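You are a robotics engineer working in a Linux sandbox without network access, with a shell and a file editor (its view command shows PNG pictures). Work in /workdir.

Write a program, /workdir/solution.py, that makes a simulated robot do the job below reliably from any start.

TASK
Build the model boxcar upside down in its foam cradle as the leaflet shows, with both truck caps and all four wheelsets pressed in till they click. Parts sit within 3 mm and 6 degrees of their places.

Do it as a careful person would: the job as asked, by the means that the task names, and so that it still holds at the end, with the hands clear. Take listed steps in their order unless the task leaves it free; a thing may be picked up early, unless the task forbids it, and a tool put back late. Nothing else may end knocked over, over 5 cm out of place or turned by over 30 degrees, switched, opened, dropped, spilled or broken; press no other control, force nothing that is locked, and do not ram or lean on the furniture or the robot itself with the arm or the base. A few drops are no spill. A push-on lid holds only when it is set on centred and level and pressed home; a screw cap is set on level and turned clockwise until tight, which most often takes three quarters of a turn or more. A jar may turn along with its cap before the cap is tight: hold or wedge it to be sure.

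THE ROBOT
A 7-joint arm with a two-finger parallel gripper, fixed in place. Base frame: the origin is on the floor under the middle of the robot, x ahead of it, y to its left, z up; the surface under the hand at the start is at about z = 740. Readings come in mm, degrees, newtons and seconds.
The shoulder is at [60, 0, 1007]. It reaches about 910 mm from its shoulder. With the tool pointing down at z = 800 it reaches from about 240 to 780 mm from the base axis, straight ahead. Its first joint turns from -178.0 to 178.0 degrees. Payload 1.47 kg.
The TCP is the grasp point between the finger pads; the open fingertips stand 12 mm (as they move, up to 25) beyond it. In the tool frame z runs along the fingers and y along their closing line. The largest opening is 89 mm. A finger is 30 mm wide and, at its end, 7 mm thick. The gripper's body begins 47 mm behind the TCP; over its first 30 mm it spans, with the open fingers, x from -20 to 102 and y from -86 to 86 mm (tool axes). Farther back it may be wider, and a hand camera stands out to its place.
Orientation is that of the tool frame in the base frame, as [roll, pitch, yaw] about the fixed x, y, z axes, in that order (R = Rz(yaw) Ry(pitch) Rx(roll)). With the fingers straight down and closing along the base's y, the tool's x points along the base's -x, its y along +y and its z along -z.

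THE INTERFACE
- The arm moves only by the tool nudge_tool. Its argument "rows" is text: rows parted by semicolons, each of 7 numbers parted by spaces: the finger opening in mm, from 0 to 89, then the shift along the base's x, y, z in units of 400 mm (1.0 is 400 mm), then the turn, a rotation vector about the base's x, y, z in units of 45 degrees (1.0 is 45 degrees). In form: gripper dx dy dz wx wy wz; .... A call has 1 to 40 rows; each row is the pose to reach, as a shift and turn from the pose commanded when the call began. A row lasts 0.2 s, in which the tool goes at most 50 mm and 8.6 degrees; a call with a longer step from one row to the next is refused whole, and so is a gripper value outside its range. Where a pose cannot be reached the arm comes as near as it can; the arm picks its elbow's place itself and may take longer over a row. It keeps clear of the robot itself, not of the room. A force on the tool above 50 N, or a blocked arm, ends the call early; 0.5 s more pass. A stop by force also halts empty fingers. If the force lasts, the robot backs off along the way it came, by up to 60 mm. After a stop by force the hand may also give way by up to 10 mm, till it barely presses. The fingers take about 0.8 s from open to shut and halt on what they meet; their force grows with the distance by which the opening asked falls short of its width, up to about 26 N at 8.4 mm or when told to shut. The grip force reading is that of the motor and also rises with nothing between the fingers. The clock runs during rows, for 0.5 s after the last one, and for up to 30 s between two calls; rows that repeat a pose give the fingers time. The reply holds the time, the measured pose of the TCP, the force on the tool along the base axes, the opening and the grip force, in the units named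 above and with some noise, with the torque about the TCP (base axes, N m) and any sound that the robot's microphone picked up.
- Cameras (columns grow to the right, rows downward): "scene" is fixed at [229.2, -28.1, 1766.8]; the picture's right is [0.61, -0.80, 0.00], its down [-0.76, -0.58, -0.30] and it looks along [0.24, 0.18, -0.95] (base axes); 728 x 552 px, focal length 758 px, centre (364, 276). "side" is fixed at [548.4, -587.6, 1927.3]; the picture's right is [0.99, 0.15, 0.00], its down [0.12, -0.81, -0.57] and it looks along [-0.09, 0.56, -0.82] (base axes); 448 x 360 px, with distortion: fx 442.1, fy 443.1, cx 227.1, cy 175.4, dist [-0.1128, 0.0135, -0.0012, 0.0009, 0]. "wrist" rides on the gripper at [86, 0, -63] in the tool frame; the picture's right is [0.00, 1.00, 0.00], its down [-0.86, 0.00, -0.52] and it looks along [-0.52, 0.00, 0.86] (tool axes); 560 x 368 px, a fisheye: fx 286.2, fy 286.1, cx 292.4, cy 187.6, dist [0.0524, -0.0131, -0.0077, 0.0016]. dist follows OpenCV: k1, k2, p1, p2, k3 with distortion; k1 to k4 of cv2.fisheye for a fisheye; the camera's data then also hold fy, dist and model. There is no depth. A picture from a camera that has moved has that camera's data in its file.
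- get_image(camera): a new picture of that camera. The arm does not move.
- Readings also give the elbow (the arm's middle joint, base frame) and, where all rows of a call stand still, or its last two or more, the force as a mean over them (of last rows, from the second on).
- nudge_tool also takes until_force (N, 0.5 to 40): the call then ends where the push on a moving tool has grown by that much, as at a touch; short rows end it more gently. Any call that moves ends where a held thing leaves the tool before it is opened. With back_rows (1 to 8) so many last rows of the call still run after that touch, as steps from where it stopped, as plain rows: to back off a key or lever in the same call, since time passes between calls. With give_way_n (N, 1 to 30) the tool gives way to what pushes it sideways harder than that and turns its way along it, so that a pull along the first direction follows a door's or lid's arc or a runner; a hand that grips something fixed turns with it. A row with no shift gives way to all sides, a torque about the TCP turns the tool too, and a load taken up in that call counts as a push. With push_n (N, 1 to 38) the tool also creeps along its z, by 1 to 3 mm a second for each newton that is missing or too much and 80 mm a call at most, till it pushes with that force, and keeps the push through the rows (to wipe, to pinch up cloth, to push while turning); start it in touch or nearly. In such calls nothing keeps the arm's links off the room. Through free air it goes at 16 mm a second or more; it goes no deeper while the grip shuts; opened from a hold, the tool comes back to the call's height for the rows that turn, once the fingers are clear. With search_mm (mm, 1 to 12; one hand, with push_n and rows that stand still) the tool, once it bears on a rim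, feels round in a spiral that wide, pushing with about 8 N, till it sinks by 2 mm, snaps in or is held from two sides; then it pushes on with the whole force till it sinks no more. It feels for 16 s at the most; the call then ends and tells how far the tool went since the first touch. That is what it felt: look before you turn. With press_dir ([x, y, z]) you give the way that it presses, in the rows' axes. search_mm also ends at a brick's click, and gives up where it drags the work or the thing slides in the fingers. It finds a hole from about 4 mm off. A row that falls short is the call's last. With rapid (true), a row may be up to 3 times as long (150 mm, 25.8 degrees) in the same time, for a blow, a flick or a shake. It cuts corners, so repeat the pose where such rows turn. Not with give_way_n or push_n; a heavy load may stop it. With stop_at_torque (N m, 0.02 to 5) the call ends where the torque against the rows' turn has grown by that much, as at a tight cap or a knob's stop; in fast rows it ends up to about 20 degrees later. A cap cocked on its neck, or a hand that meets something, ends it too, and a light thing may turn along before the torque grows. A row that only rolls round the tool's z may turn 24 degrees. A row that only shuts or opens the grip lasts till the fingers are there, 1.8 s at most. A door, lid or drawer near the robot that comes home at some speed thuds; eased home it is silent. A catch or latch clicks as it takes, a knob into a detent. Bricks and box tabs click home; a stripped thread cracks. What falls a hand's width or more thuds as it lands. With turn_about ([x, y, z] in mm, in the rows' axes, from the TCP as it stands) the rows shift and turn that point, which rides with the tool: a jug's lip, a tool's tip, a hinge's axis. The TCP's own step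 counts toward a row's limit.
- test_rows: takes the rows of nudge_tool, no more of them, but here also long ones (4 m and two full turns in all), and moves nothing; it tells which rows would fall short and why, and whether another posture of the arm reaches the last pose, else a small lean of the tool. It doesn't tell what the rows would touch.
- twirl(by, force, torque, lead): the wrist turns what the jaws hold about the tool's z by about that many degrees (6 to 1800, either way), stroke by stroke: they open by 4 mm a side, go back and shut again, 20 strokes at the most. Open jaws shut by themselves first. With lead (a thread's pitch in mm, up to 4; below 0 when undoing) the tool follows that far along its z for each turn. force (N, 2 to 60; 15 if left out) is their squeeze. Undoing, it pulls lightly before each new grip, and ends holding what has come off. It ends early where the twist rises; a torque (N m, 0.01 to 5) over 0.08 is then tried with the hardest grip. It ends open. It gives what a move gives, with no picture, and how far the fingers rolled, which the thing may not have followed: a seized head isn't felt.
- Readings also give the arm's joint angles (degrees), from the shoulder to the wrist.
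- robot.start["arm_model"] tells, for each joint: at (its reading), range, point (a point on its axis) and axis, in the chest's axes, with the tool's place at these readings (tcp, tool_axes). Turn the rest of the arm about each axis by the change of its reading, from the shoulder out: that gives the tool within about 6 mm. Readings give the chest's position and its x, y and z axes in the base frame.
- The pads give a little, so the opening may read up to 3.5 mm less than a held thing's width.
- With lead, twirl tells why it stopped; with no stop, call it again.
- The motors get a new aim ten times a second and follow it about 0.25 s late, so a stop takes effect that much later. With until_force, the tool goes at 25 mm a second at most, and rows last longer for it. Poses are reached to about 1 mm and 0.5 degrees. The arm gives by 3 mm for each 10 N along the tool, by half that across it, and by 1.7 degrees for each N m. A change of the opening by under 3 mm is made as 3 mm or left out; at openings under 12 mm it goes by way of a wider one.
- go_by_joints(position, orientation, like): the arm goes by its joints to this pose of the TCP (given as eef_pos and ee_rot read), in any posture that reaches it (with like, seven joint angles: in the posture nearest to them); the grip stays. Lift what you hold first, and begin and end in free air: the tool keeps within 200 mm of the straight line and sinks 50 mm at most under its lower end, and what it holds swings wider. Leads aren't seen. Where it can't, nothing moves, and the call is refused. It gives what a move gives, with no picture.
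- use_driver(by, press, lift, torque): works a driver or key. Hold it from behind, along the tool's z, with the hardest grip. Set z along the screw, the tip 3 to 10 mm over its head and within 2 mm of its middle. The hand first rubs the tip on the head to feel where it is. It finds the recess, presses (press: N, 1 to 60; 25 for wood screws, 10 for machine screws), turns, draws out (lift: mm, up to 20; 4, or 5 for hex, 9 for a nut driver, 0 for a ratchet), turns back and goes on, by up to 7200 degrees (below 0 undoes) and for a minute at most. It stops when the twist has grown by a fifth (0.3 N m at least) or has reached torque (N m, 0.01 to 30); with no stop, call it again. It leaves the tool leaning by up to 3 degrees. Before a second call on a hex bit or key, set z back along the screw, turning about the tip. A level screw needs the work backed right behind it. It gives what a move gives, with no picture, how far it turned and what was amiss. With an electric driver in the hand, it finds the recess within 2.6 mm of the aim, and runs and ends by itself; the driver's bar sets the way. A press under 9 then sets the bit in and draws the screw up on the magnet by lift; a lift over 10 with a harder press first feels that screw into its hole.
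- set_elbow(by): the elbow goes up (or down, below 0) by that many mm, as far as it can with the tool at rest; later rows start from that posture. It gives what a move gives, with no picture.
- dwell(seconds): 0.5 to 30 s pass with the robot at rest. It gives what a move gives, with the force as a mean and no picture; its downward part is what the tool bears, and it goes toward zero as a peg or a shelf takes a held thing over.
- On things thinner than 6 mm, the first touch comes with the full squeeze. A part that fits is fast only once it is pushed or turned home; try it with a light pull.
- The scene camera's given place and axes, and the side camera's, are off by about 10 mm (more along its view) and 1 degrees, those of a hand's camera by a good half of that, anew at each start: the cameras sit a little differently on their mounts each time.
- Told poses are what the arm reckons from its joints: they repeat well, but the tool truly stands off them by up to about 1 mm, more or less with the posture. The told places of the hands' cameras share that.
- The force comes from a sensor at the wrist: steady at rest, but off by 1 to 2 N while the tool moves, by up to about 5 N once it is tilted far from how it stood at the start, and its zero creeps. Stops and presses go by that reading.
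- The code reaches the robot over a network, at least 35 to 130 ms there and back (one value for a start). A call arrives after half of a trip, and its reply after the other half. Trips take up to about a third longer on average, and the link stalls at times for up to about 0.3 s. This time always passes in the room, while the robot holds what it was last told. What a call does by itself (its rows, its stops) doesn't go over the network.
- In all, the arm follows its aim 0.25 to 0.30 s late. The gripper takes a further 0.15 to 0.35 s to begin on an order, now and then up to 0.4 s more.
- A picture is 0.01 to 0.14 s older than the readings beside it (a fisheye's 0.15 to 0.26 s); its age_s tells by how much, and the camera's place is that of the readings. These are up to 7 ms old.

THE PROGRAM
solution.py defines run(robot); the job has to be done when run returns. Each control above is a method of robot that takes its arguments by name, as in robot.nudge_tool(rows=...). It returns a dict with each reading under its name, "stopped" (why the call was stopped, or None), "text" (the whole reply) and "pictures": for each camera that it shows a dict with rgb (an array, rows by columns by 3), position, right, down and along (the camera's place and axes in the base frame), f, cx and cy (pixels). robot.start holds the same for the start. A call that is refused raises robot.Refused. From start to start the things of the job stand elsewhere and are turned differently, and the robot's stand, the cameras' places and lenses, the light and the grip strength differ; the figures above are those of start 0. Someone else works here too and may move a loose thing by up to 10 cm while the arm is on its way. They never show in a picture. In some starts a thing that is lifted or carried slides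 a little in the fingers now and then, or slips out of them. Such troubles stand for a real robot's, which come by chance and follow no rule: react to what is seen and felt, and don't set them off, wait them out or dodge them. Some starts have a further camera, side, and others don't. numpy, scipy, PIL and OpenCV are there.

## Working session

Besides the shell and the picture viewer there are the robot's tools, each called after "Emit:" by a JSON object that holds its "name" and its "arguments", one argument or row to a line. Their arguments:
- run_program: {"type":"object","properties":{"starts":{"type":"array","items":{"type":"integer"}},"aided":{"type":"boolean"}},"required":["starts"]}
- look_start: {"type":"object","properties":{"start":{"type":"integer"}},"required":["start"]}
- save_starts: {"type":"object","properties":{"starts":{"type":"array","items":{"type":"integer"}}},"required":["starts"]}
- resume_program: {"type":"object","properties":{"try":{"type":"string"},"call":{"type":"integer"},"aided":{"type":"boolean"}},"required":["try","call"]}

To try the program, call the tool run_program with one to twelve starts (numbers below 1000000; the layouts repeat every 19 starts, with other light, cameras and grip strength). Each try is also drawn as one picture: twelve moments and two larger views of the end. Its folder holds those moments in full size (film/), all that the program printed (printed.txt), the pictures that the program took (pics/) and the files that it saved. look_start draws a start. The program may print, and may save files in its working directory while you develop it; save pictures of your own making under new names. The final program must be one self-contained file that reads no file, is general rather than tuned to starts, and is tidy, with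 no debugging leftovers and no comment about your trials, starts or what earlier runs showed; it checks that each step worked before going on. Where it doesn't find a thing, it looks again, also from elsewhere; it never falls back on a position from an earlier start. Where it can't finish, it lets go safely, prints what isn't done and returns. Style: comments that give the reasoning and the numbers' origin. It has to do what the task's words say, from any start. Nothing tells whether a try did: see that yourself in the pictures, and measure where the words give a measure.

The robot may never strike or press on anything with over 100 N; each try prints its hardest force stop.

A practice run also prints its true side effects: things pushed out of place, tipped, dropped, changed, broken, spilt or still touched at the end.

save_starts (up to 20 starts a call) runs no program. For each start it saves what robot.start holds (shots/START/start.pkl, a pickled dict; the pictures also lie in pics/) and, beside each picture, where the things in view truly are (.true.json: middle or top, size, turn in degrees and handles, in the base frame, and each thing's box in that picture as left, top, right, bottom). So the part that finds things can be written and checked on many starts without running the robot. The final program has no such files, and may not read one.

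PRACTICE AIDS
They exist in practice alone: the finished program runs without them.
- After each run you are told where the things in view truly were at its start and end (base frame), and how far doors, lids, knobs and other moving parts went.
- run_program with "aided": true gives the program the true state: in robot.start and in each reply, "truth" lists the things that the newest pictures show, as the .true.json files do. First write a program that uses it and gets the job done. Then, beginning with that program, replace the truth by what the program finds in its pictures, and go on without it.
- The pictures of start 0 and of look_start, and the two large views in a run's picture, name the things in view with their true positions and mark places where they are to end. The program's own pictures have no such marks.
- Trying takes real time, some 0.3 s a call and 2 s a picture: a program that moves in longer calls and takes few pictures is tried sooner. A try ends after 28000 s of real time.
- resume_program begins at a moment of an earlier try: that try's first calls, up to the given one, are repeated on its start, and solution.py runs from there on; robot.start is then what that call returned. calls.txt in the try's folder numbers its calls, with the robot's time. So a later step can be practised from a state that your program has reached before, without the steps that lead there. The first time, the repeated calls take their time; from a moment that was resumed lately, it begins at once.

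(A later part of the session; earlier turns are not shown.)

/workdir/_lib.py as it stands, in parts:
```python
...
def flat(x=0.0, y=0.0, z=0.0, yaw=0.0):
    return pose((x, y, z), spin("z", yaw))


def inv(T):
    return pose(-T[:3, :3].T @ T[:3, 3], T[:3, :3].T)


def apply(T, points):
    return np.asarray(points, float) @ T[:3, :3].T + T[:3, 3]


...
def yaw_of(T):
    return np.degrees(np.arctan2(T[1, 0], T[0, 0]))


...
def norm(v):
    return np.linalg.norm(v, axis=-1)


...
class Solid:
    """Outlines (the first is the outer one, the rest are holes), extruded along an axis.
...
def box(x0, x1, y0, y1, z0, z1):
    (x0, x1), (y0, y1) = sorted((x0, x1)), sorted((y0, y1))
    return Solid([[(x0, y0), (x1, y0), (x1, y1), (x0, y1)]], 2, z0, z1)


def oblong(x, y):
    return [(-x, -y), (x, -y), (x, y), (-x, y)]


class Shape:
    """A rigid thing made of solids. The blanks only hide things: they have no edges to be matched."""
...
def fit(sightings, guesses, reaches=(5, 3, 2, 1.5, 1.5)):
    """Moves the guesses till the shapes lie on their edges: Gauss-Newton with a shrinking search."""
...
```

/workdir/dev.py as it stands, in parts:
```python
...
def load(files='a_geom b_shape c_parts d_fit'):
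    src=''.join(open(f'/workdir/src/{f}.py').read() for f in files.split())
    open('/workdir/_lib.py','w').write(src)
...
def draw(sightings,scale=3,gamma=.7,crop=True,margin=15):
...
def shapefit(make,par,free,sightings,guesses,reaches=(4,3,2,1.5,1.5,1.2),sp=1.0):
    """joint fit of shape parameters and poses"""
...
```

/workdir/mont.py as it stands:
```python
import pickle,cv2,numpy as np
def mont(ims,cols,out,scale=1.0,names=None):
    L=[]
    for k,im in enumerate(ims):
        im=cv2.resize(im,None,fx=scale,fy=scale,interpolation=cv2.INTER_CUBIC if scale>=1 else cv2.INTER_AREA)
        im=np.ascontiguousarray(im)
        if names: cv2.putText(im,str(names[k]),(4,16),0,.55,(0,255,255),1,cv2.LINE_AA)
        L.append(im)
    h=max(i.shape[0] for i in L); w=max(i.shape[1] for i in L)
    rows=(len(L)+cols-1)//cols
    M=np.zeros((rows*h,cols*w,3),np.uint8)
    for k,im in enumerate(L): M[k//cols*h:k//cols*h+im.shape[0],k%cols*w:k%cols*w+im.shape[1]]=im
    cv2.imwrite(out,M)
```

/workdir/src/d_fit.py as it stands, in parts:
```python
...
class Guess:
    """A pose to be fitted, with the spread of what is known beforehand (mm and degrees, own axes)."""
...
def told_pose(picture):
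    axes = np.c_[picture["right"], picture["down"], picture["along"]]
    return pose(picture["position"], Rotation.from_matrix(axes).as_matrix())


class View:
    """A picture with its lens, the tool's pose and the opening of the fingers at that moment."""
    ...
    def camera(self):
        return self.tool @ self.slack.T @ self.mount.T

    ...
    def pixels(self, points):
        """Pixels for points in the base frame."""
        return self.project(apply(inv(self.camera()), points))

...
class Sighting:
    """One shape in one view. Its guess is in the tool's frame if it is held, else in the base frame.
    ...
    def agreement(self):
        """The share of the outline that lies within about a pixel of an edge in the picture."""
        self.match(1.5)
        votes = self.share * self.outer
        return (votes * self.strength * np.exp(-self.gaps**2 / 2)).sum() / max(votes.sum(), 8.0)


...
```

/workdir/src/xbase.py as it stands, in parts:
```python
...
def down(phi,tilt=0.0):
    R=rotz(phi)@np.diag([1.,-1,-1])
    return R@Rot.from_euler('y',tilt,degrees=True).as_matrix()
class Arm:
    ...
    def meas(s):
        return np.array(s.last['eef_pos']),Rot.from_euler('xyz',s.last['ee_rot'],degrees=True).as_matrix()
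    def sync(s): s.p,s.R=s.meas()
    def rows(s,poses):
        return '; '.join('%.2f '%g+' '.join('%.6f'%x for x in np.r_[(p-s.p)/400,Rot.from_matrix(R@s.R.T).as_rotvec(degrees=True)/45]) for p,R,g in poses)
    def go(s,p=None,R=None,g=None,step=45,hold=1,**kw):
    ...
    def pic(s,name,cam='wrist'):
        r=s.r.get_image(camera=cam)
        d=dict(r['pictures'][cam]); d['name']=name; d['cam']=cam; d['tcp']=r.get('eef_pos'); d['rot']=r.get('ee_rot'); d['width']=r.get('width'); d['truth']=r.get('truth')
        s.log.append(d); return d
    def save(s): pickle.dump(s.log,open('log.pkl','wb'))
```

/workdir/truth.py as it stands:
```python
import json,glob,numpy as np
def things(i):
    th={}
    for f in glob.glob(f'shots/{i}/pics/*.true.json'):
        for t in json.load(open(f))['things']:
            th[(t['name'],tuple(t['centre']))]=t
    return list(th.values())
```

View /workdir/v/a.png

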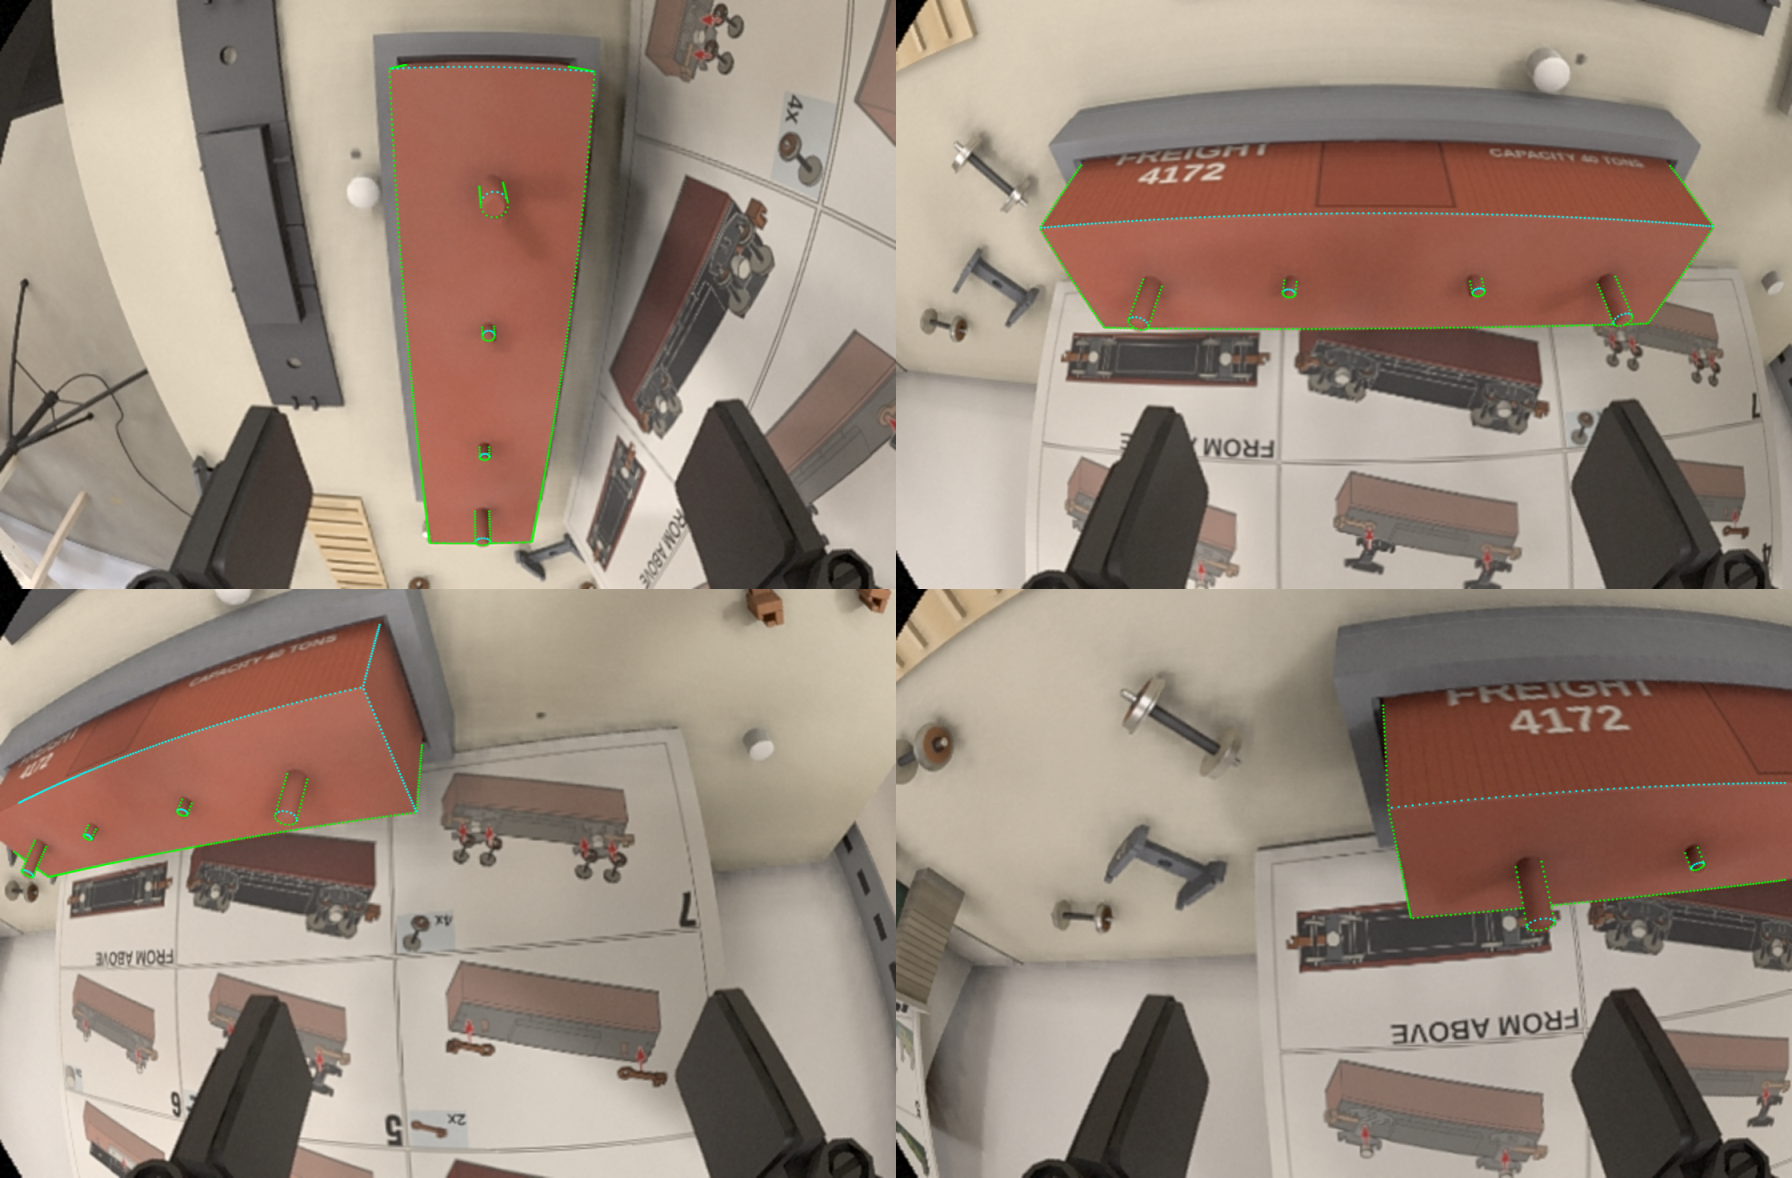

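```bash
cd /workdir; cat > m2.py <<'E'
from dev import *
M0,M,GB=pickle.load(open('cal0.pkl','rb'))
L4=pickle.load(open('runs/004_start0/log.pkl','rb'));L3=pickle.load(open('runs/003_start0/log.pkl','rb'))
mount=Guess(M,[.01]*6)
def views(L,pre,sl=.3):
    V=[View(d,told_pose(d)@inv(M0),mount,89) for d in L if d['name'].startswith(pre)]
    for v in V: v.slack.spread=np.array([sl,sl,sl,.03,.03,.03])
    return V
def weight(L,W,H,hx,hr): return Shape([Solid([oblong(L,W),(hx,0,hr),(-hx,0,hr)],2,0,H)])
def truck(bx,bh,hr,y0,y1,x0,L,z1,H,zs,s0,s1,ch):
    half=[(x0,0),(L,z1),(L,H),(s1+ch,H),(s1,H-ch*1.5),(s1,zs),(s0,zs),(s0,H-ch*1.5),(s0-ch,H)]
    prof=half+[(-a,b) for a,b in half[::-1]]
    return Shape([Solid([oblong(bx,y0),(0,0,hr)],2,0,bh)]+[Solid([prof],1,s*y0,s*y1) for s in(-1,1)],spacing=.8)
def wheel(ar,y0,y1,y2,y3,fr,tr,pr,dr):
    return Shape([Solid([(0,0,ar)],1,-y0,y0,True)]+[Solid([(0,0,r)],1,s*a,s*b) for s in(-1,1) for r,a,b in((fr,y0,y1),(tr,y1,y2),(pr,y2,y3))],spacing=.8)
def cap(r,H): return Shape([Solid([(0,0,r)],2,0,H)],spacing=.8)
def coupler(R,hr,t,sw,x1,x2,x3,hw,H,y2):
    return Shape([Solid([(0,0,R),(0,0,hr)],2,0,t),box(7,x1,-sw,sw,0,t),box(x1,x2,-hw,hw,0,H),box(x2,x3,y2,hw,0,H)],spacing=.8)
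def frame(L,W,t,hx,hr,bx,by,H,g0,g1,gx,gh):
    return Shape([Solid([oblong(L,W),(hx,0,hr),(-hx,0,hr)],2,0,t),box(-bx,bx,-by,by,t,H)]+[box(a*gx,a*L,b*g0,b*g1,t,gh) for a in(-1,1) for b in(-1,1)])
jobs={
'weight':(weight,dict(L=43,W=11,H=9,hx=31,hr=2.6),flat(290,265,740,55),views(L3,('weight','uf0','uf-90','coupler'))+views(L4,('cal13','cal12'))),
'truck':(truck,dict(bx=7,bh=4,hr=4,y0=20,y1=24,x0=9,L=25,z1=6,H=16,zs=10,s0=16.2,s1=19.8,ch=1.),flat(472,-42,740,-61),views(L3,'truck')+views(L4,'truck')),
'wheel':(wheel,dict(ar=2.3,y0=15,y1=16,y2=20,y3=25,fr=10.5,tr=9,pr=1.5,dr=7),flat(566,-132,750.5,-158),views(L3,'wheel')+views(L4,'wheel')),
'cap':(cap,dict(r=7,H=11),flat(347,441,740,0),views(L3,'cap')),
'coupler':(coupler,dict(R=8.5,hr=4,t=4,sw=4,x1=33,x2=38,x3=45,hw=7.5,H=11,y2=2),flat(296,353,740,63)@flat(-18.5),views(L3,'coupler')+views(L4,'cal13')),
'frame':(frame,dict(L=113,W=22,t=3,hx=80,hr=4,bx=47,by=15,H=13,g0=5,g1=7,gx=103,gh=6),flat(389,155,740,-44),views(L3,('uf','weight','body-'))+views(L4,('cal2','cal6','cal12','cal13','cal8'))),
}
ims=[]
for k in sys.argv[1:]:
    mk,P,T,V=jobs[k]
    g=Guess(T,[2,2,.3,.01,.01,2]); sh=mk(**P); S=[Sighting(v,sh,g) for v in V]
    fit(S,[g],(6,4,3)); fit(S,[g]+[v.slack for v in V],(3,2))
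    P=shapefit(mk,P,list(P),S,[g]+[v.slack for v in V],(5,4,3,3,2,2,1.5,1.5),sp=2)
    print(k,g.T[:3,3],yaw_of(g.T),np.array([s.agreement() for s in S]))
    pick={'truck':(4,7,9),'wheel':(4,7,9),'frame':(0,1,3),'weight':(0,1),'coupler':(0,1),'cap':(0,)}[k]
    for i in pick:
        im=draw([S[i]],4); f=min(1,600/im.shape[1],450/im.shape[0]); ims.append(cv2.resize(im,None,fx=f,fy=f,interpolation=cv2.INTER_AREA))
mont(ims,3,'v/a.png')
E
python3 m2.py truck wheel frame coupler cap weight
```

```text
rms 0.356 bx=7.02(0.02) bh=4.60(0.04) hr=3.96(0.02) y0=20.11(0.04) y1=24.07(0.04) x0=12.19(0.18) L=24.67(0.05) z1=4.80(0.07) H=15.67(0.05) zs=9.52(0.07) s0=16.15(0.04) s1=20.10(0.04) ch=1.10(0.03)
truck [471.89 -41.16 740.31] -61.412922676749325 [0.81 0.9  0.83 0.82 0.85 0.85 0.86 0.87 0.89 0.82 0.82]
rms 0.44 ar=2.23(0.01) y0=14.77(0.03) y1=14.77(0.03) y2=18.71(0.04) y3=24.44(0.06) fr=10.53(0.03) tr=9.48(0.03) pr=1.25(0.03) dr=7.00(2.00)
wheel [ 565.73 -131.22  750.15] -158.5574236130595 [0.75 0.78 0.72 0.71 0.71 0.73 0.71 0.65 0.62 0.6  0.66]
rms 0.351 L=113.49(0.10) W=23.42(0.03) t=0.70(0.09) hx=79.99(0.10) hr=3.20(0.05) bx=47.05(0.07) by=15.08(0.03) H=12.39(0.09) g0=4.94(0.06) g1=7.60(0.06) gx=104.53(0.14) gh=4.93(0.12)
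frame [389.08 155.68 741.52] -43.68385061557111 [0.93 0.9  0.86 0.86 0.86 0.87 0.78 0.87 0.88 0.88 0.85 0.92 0.9 ]
rms 0.358 R=8.54(0.05) hr=3.70(0.07) t=3.23(0.15) sw=3.95(0.05) x1=34.21(0.13) x2=38.99(0.15) x3=46.00(0.17) hw=7.09(0.11) H=9.65(0.23) y2=1.60(0.13)
coupler [286.93 337.13 740.54] 63.479340033004064 [0.85 0.79 0.87]
rms 0.205 r=7.08(0.06) H=9.99(0.26)
cap [346.85 441.48 739.96] 2.610845610232957e-05 [0.84 0.89]
rms 0.303 L=42.93(0.08) W=10.97(0.03) H=8.70(0.09) hx=30.09(0.07) hr=2.92(0.04)
weight [289.9  265.66 740.63] 54.51453219427465 [0.71 0.77 0.9  0.79 0.92 0.91 0.85 0.83]
```

View /workdir/v/a.png

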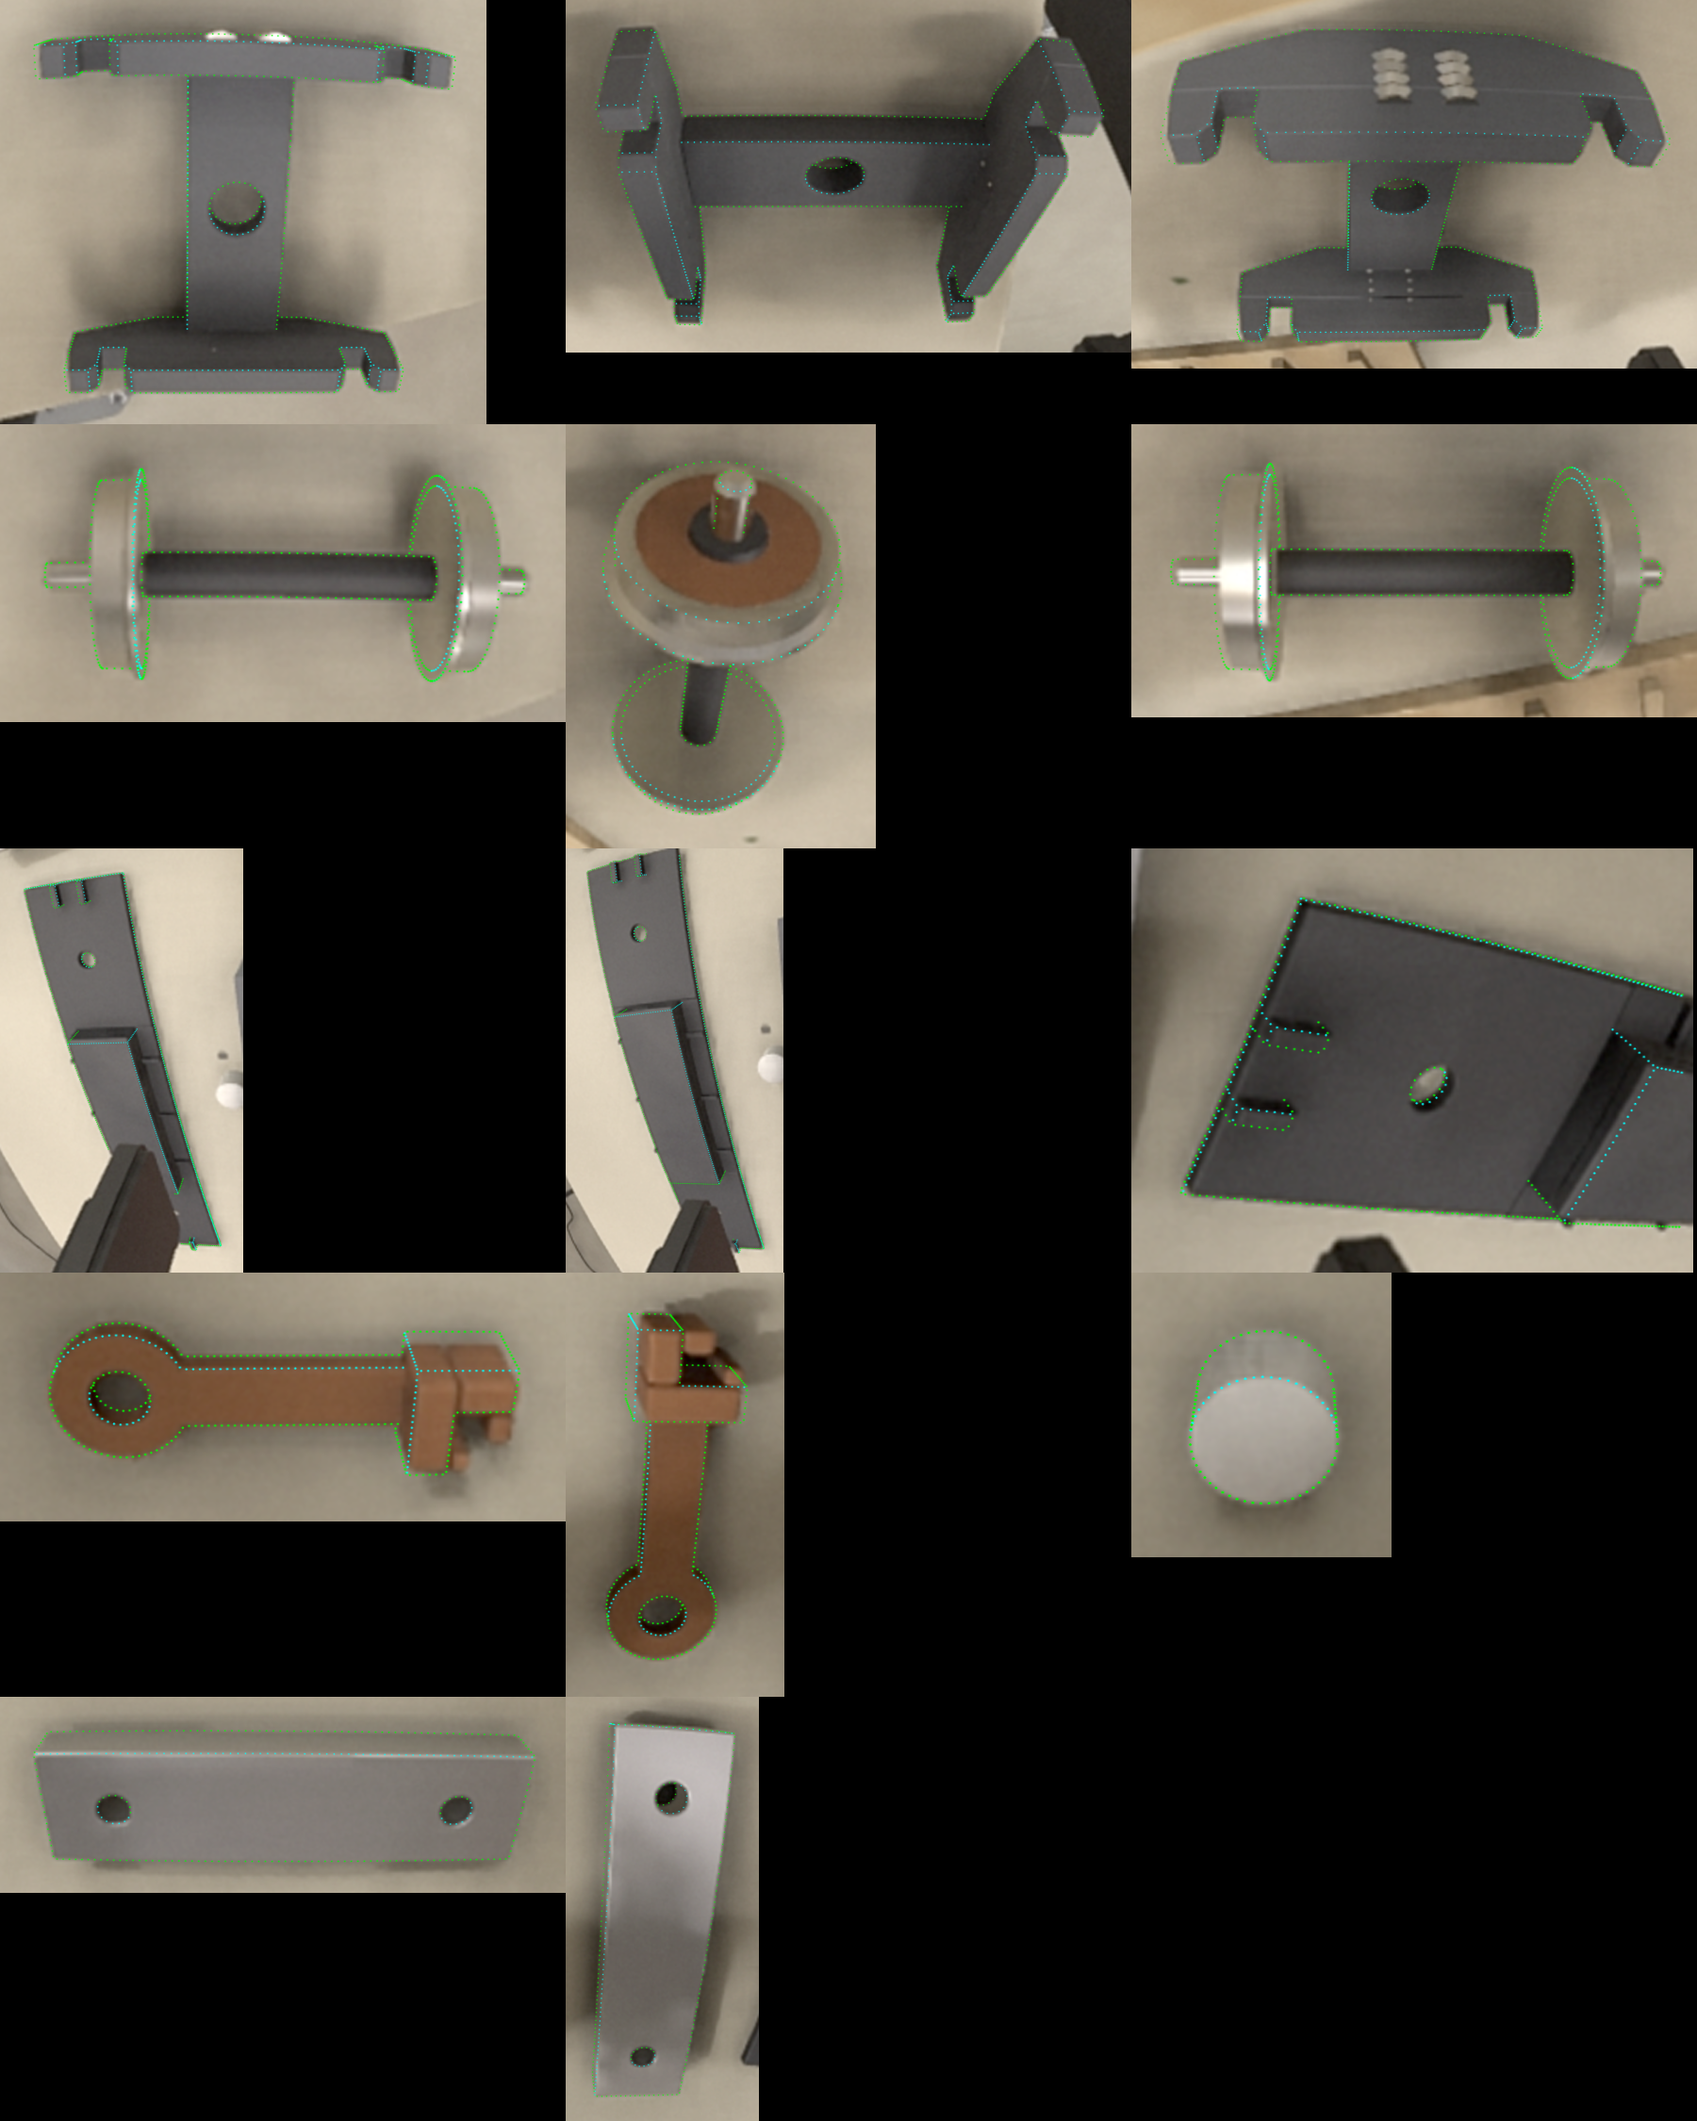

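```bash
cd /workdir; cat > m3.py <<'E'
from dev import *
M0,M,GB=pickle.load(open('cal0.pkl','rb'))
L4=pickle.load(open('runs/004_start0/log.pkl','rb'));L3=pickle.load(open('runs/003_start0/log.pkl','rb'))
mount=Guess(M,[.01]*6)
def ortho(v,z,u0=-560,u1=620,v0=-260,v1=260,s=1.4):
    U,Vv=np.meshgrid(np.arange(u0,u1,1/s),np.arange(v1,v0,-1/s))
    P=apply(flat(494.7,198.2,0,-45.05),np.dstack([U,Vv,U*0+z]))
    uv=v.pixels(P).astype('float32')
    im=cv2.remap(v.rgb,uv[...,0],uv[...,1],cv2.INTER_LINEAR)[:,:,::-1].astype('uint8').copy()
    for x in range(-500,620,100):
        cv2.line(im,(int((x-u0)*s),0),(int((x-u0)*s),2000),(0,255,0),1); cv2.putText(im,str(x),(int((x-u0)*s),12),0,.45,(0,255,255))
    for y in range(-200,260,100):
        cv2.line(im,(0,int((v1-y)*s)),(2000,int((v1-y)*s)),(0,255,0),1); cv2.putText(im,str(y),(0,int((v1-y)*s)),0,.45,(0,255,255))
    return im
if __name__=='__main__':
    V={d['name']:View(d,told_pose(d)@inv(M0),mount,89) for d in L3+L4}
    a=ortho(V['cal9'],740); b=ortho(V['survey350'],740); c=ortho(V['survey-250'],740)
    a[:,1050:]=b[:,1050:]
    d=ortho(V['cal13'],740); d[:,380:]=c[:,380:]; d[:,900:]=ortho(V['survey200'],740)[:,900:]
    cv2.imwrite('v/a.png',np.vstack([a,d]))
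E
python3 m3.py
```

```text
(no output)
```

View /workdir/v/a.png

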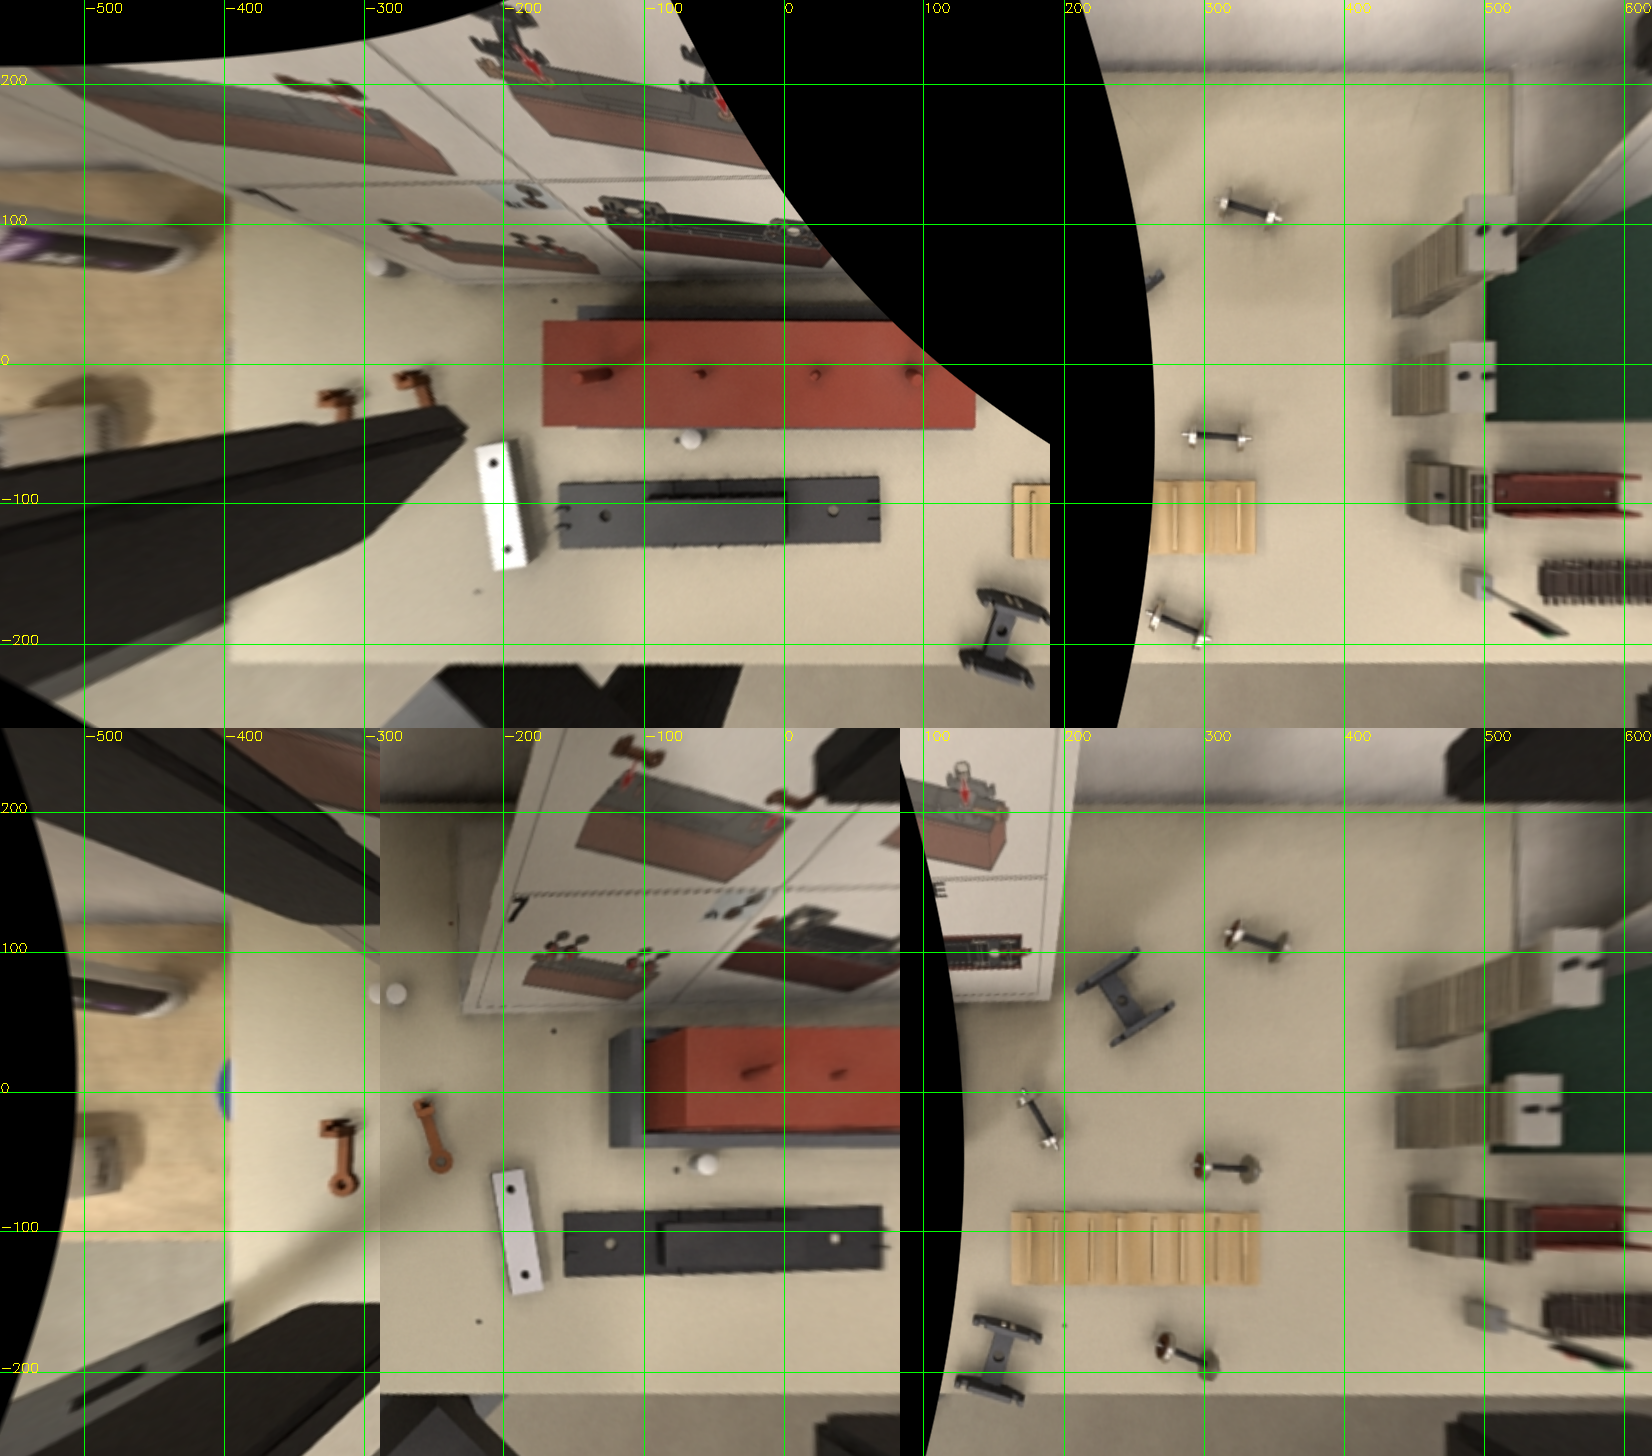

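```bash
cd /workdir; cat > m4.py <<'E'
from dev import *
from truth import things
def wire(im,v,B,b,col):
    c=np.array(list(itertools.product(b[0:2],b[2:4],b[4:6])),float)
    for i in range(8):
        for j in range(i):
            if (c[i]!=c[j]).sum()==1:
                P=apply(B,np.linspace(c[i],c[j],30)); Pc=apply(inv(v.camera()),P); uv=v.pixels(P)[Pc[:,2]>100]
                cv2.polylines(im,[(uv*16).astype('int32')],False,col,1,cv2.LINE_AA,4)
ims=[]
for i,c in ((2,'scene'),(5,'scene'),(9,'scene'),(0,'side'),(12,'side'),(1,'scene')):
    s=pickle.load(open(f'shots/{i}/start.pkl','rb')); p=s['pictures'][c]
    b=[t for t in things(i) if t['name']=='boxcar body'][0]; B=flat(*b['centre'][:2],0,b['yaw'])
    v=View(p,told_pose(p),Guess(np.eye(4),[1]*6)); im=p['rgb'][:,:,::-1].copy()
    wire(im,v,B,(-395,520,-214,207,739.9,740),(0,255,0))
    wire(im,v,B,(-455,-420,-214,-180,0,1500),(0,0,255)); wire(im,v,B,(-455,-420,172,207,0,1500),(0,0,255))
    wire(im,v,B,(-900,-420,-214,207,1096.9,1097),(255,0,0))
    ims.append(cv2.resize(im,(660,500)))
mont(ims,3,'v/a.png')
E
python3 m4.py
```

```text
(no output)
```

View /workdir/v/a.png

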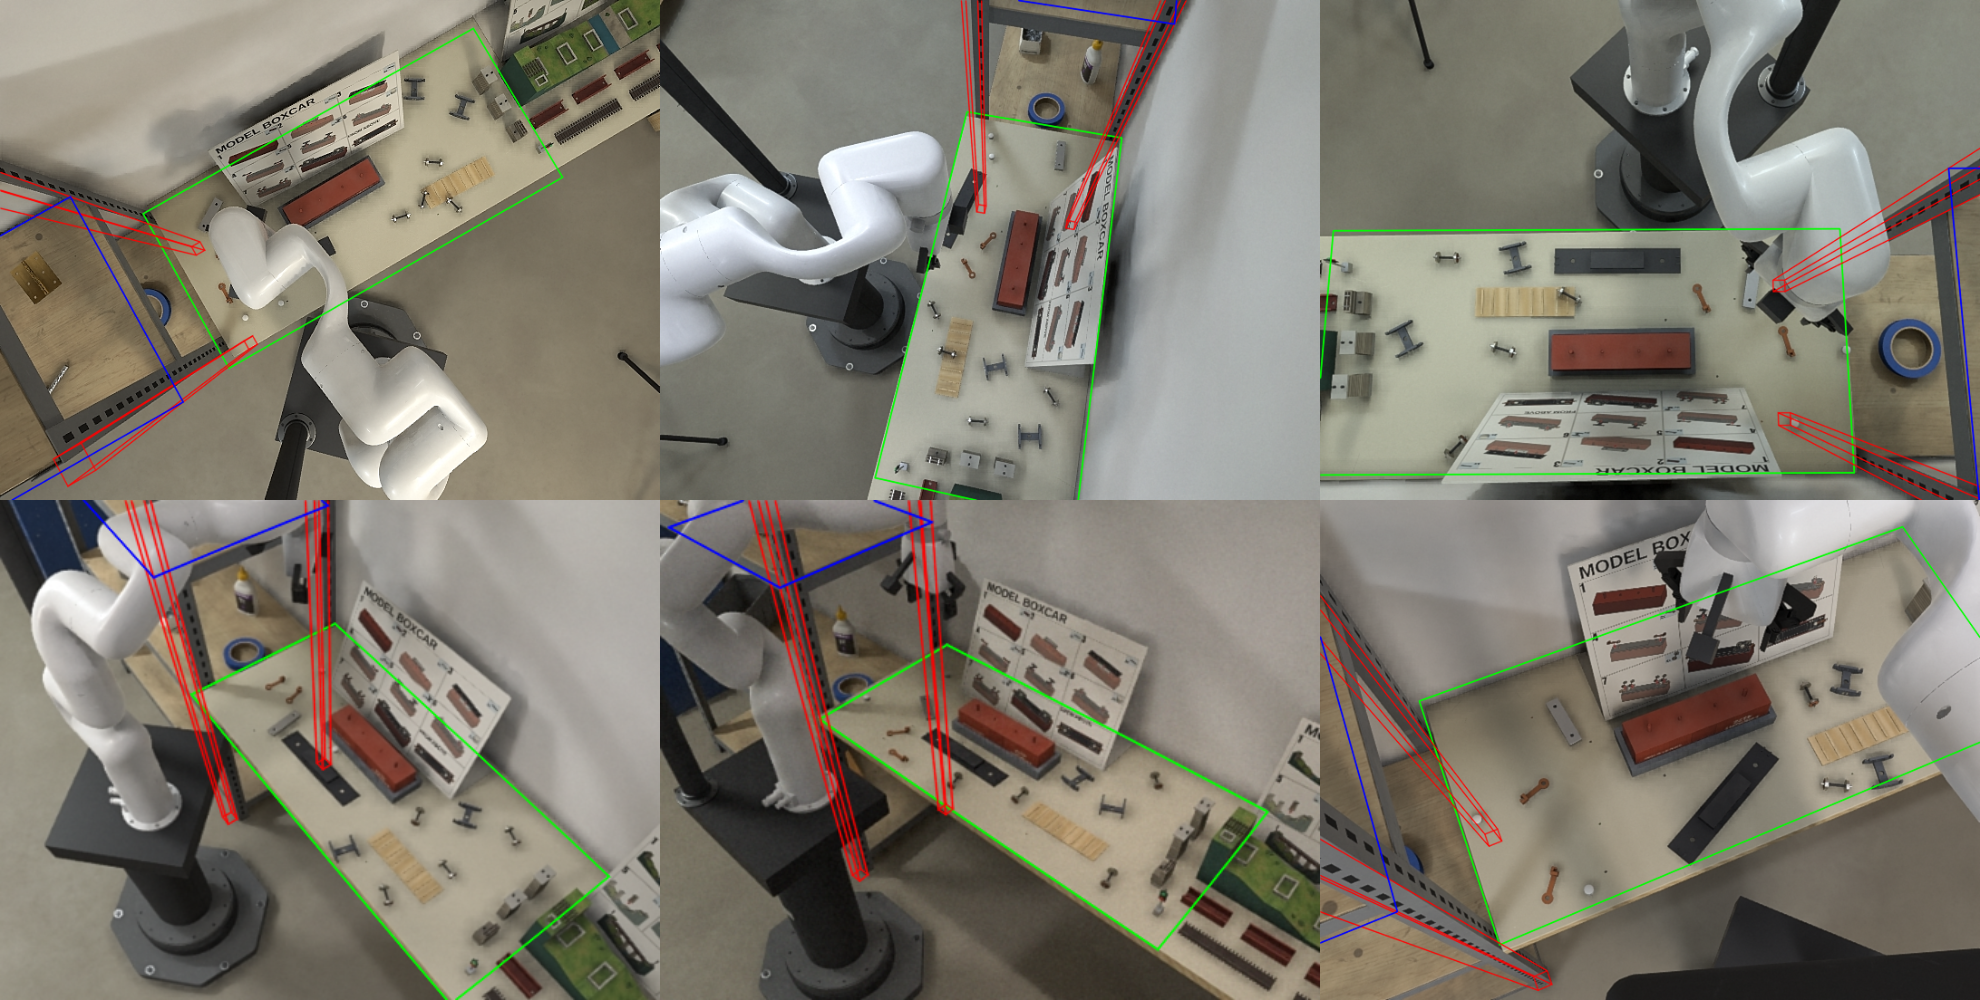

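```bash
cd /workdir
cat > src/x3.py <<'E'
def run(robot):
    a=Arm(robot)
    u=np.array([1,-1,0])/2**.5; v=np.array([1,1,0])/2**.5; c=np.array([495,198,0.]); Z=np.array([0,0,1.])
    def B(x,y,z): return c+x*u+y*v+z*Z
    rng=np.random.default_rng(0)
    try:
        a.go(B(-100,-60,950),down(135),hold=3)
        for q in (B(500,100,800),B(0,-60,900)):
            r=robot.test_rows(rows=a.rows([(q,a.R,89),(q,down(200),89)])); print({k:x for k,x in r.items() if k!='pictures'})
        for last in (0,1.2,2,4,8):
            E=[]
            for k in range(5):
                q=B(rng.uniform(-100,100),rng.uniform(-80,-20),rng.uniform(870,900)); R=down(135+rng.uniform(-15,15))
                p1=q+Z*last; n=int(np.ceil(np.linalg.norm(p1-a.p)/45))+3
                w=Rot.from_matrix(R@a.R.T).as_rotvec()
                P=[(a.p+(p1-a.p)*k/n,Rot.from_rotvec(w*k/n).as_matrix()@a.R,89) for k in range(1,n+1)]+[(q,R,89)]
                a.last=robot.nudge_tool(rows=a.rows(P)); a.p,a.R=q,R
                m,Rm=a.meas(); p1=a.pic('st')['position']
                r=robot.dwell(seconds=0.5); p2=a.pic('st')['position']
                print('last',last,np.round(m-q,2),np.round(Rot.from_matrix(Rm@R.T).as_rotvec(degrees=True),2),'later',np.round(np.array(r['eef_pos'])-q,2),np.round(p2-p1,2))
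        print(robot.set_elbow(by=100)['text'])
        # posts and pins from low
        for k,(x,y,z,phi,t) in enumerate([(-60,20,865,225-10,-25),(30,20,865,215,-25),(-90,0,842,135,-10),(0,0,842,135,0),(90,0,842,135,0)]):
            a.go(B(x,y,z+30),down(phi,t)); a.go(B(x,y,z),down(phi,t),hold=3); a.pic('post%d'%k)
        a.go(B(-100,-60,950),down(135))
        # shelf and wall
        for k,(x,y,z,phi,t) in enumerate([(-200,-150,1000,0,-45),(-230,-30,950,-45,-40),(-280,-100,900,-45,-30),(-250,-60,1100,-45,-40)]):
            a.go(B(x,y,z),down(phi,t),hold=3); a.pic('shelf%d'%k)
        a.go(B(-200,-100,950),down(0))
        a.go(B(-300,-140,830),down(0))
        a.go(B(-300,-140,830),down(45))
        for g in (89,70,55,45,35,25,15,0):
            a.go(B(-300,-140,785),down(45),g=g,hold=6); d=a.pic('fing%d'%g); d['width']=a.last['width']
            a.pic('fs%d'%g,'scene')
            a.go(B(-300,-140,770),hold=1)
            r=a.go(a.p-np.array([0,0,(20 if g>50 else 10)]),step=1,hold=0,until_force=1.5)
            r2=robot.dwell(seconds=0.6); print('TOUCH',g,r['eef_pos'],r['contact_force'],r2['eef_pos'],r2['contact_force'],r2['width'])
            a.last=r2; a.sync(); a.go(B(-300,-140,785))
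        a.go(B(-300,-140,900),g=89)
    finally:
        a.save()
E
cat src/xbase.py src/x3.py > solution.py
```

```text
(no output)
```

Emit:
{"name": "run_program", "arguments": {
  "starts": [0]
}}

```text
start 0: the program ran to its end; ended at 177 s after 188 calls; force stops 0; side effects: none; picture: runs/005_start0/film.png
truly, at the start (base frame, mm): steel weight middle [290.0, 265.0, 744.0], turned 55.0 degrees; underframe middle [389.0, 155.0, 746.0], turned -44.0 degrees; knuckle coupler middle [296.0, 353.0, 745.0], turned 63.0 degrees; truck frame middle [711.0, 74.0, 748.0], turned -12.0 degrees; knuckle coupler middle [243.0, 385.0, 745.0], turned 44.0 degrees; truck frame middle [472.0, -42.0, 748.0], turned -61.0 degrees; truck cap middle [416.0, 206.0, 745.0], turned 50.0 degrees; wheelset middle [803.0, 37.0, 750.0], turned 28.0 degrees; wheelset middle [610.0, 55.0, 750.0], turned -15.0 degrees; truck cap middle [347.0, 441.0, 745.0], turned -160.0 degrees; wheelset middle [677.0, -58.0, 750.0], turned 41.0 degrees; wheelset middle [566.0, -132.0, 750.0], turned -158.0 degrees; boxcar leaflet middle [569.0, 304.0, 885.0], turned -44.0 degrees; boxcar body middle [495.0, 198.0, 785.0], turned -45.0 degrees
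truly, at the end (base frame, mm): steel weight middle [290.0, 265.0, 744.0], turned 55.0 degrees; underframe middle [389.0, 155.0, 746.0], turned -44.0 degrees; knuckle coupler middle [296.0, 353.0, 745.0], turned 63.0 degrees; truck frame middle [711.0, 74.0, 748.0], turned -12.0 degrees; knuckle coupler middle [243.0, 385.0, 745.0], turned 44.0 degrees; truck frame middle [472.0, -42.0, 748.0], turned -61.0 degrees; truck cap middle [416.0, 206.0, 745.0], turned 50.0 degrees; wheelset middle [803.0, 37.0, 750.0], turned 28.0 degrees; wheelset middle [610.0, 55.0, 750.0], turned -15.0 degrees; truck cap middle [347.0, 441.0, 745.0], turned -160.0 degrees; wheelset middle [677.0, -58.0, 750.0], turned 41.0 degrees; wheelset middle [566.0, -132.0, 750.0], turned -158.0 degrees; boxcar body middle [495.0, 198.0, 785.0], turned -45.0 degrees; boxcar leaflet middle [569.0, 304.0, 885.0], turned -44.0 degrees; masking tape middle [103.0, 588.0, 611.0], turned -24.0 degrees
rce on the tool changed by as much as was asked; the commanded pose now lies on the row's line, as far along as the tool got
TOUCH 25 [183.5, 311.3, 765.2] [0.0, -0.2, -0.3] [183.6, 311.3, 765.2] [-0.3, -0.3, 0.1] 24.8
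go [183.9 311.1 785. ] err [ 0.13 -1.04 -0.2 ] [ 0.28 -0.14 -0.  ] F [-0.1, 0.0, -0.6] w 24.8 0.1 J [95.2, -3.9, -27.7, 156.6, -4.1, 27.0, 26.2] None []
go [183.9 311.1 785. ] err [ 0.03 -1.14 -0.3 ] [-0.14 -0.    0.  ] F [0.0, -0.1, -0.8] w 14.8 0.0 J [95.2, -3.9, -27.7, 156.6, -4.0, 27.0, 26.2] None []
go [183.9 311.1 770. ] err [-0.07 -1.24  0.3 ] [0.42 0.   0.  ] F [-0.1, 0.2, -0.2] w 14.8 0.0 J [95.6, -0.7, -27.5, 157.3, -0.4, 22.9, 23.5] None []
go [183.9 311.1 760. ] err [ 0.43 -0.54  5.4 ] [ 0.35 -0.07  0.  ] F [0.3, -0.2, 0.5] w 14.8 0.0 J [95.6, 0.7, -27.2, 157.2, 1.2, 21.9, 22.3] stopped in row 7: the force on the tool changed by as much as was asked; the commanded pose now lies on the row's line, as far along as the tool got []
stopped in row 7: the force on the tool changed by as much as was asked; the commanded pose now lies on the row's line, as far along as the tool got
TOUCH 15 [184.3, 310.6, 765.4] [0.3, -0.2, 0.5] [184.3, 310.4, 765.4] [0.2, -0.1, 0.4] 14.8
go [183.9 311.1 785. ] err [-0.97 -0.24 -0.5 ] [0. 0. 0.] F [-0.1, -0.3, -0.2] w 14.8 0.1 J [94.7, -3.9, -27.1, 156.9, -3.7, 26.2, 26.1] None []
go [183.9 311.1 785. ] err [-0.47 -0.44 -0.4 ] [-0.28  0.   -0.1 ] F [-0.1, 0.0, 0.0] w 0.0 21.5 J [94.7, -3.6, -27.0, 156.4, -3.7, 27.1, 26.1] None []
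go [183.9 311.1 770. ] err [-0.07 -0.14  0.2 ] [-0.35  0.07 -0.1 ] F [-0.4, 0.0, 0.2] w 0.0 21.0 J [95.1, -0.1, -26.8, 156.5, -0.2, 23.9, 23.6] None []
go [183.9 311.1 760. ] err [ 0.23 -0.04  4.3 ] [-0.28  0.   -0.1 ] F [0.1, -0.2, 0.4] w 0.0 21.2 J [95.0, 1.3, -26.5, 156.5, 1.4, 22.6, 22.4] stopped in row 8: the force on the tool changed by as much as was asked; the commanded pose now lies on the row's line, as far along as the tool got []
stopped in row 8: the force on the tool changed by as much as was asked; the commanded pose now lies on the row's line, as far along as the tool got
TOUCH 0 [184.1, 311.1, 764.3] [0.1, -0.2, 0.4] [184.2, 311.1, 764.3] [0.2, 0.0, -0.2] 0.0
go [183.9 311.1 785. ] err [-0.77 -0.34 -0.3 ] [ 0.07  0.07 -0.  ] F [-0.1, -0.3, 0.1] w 0.0 21.0 J [94.3, -3.6, -26.5, 156.4, -3.6, 27.1, 26.1] None []
go [183.9 311.1 900. ] err [-0.37  0.36 -0.2 ] [ 0.07 -0.07 -0.  ] F [-0.3, 0.7, -0.2] w 88.8 0.0 J [91.8, -22.8, -22.9, 149.3, -11.1, 52.6, 32.5] None []
```

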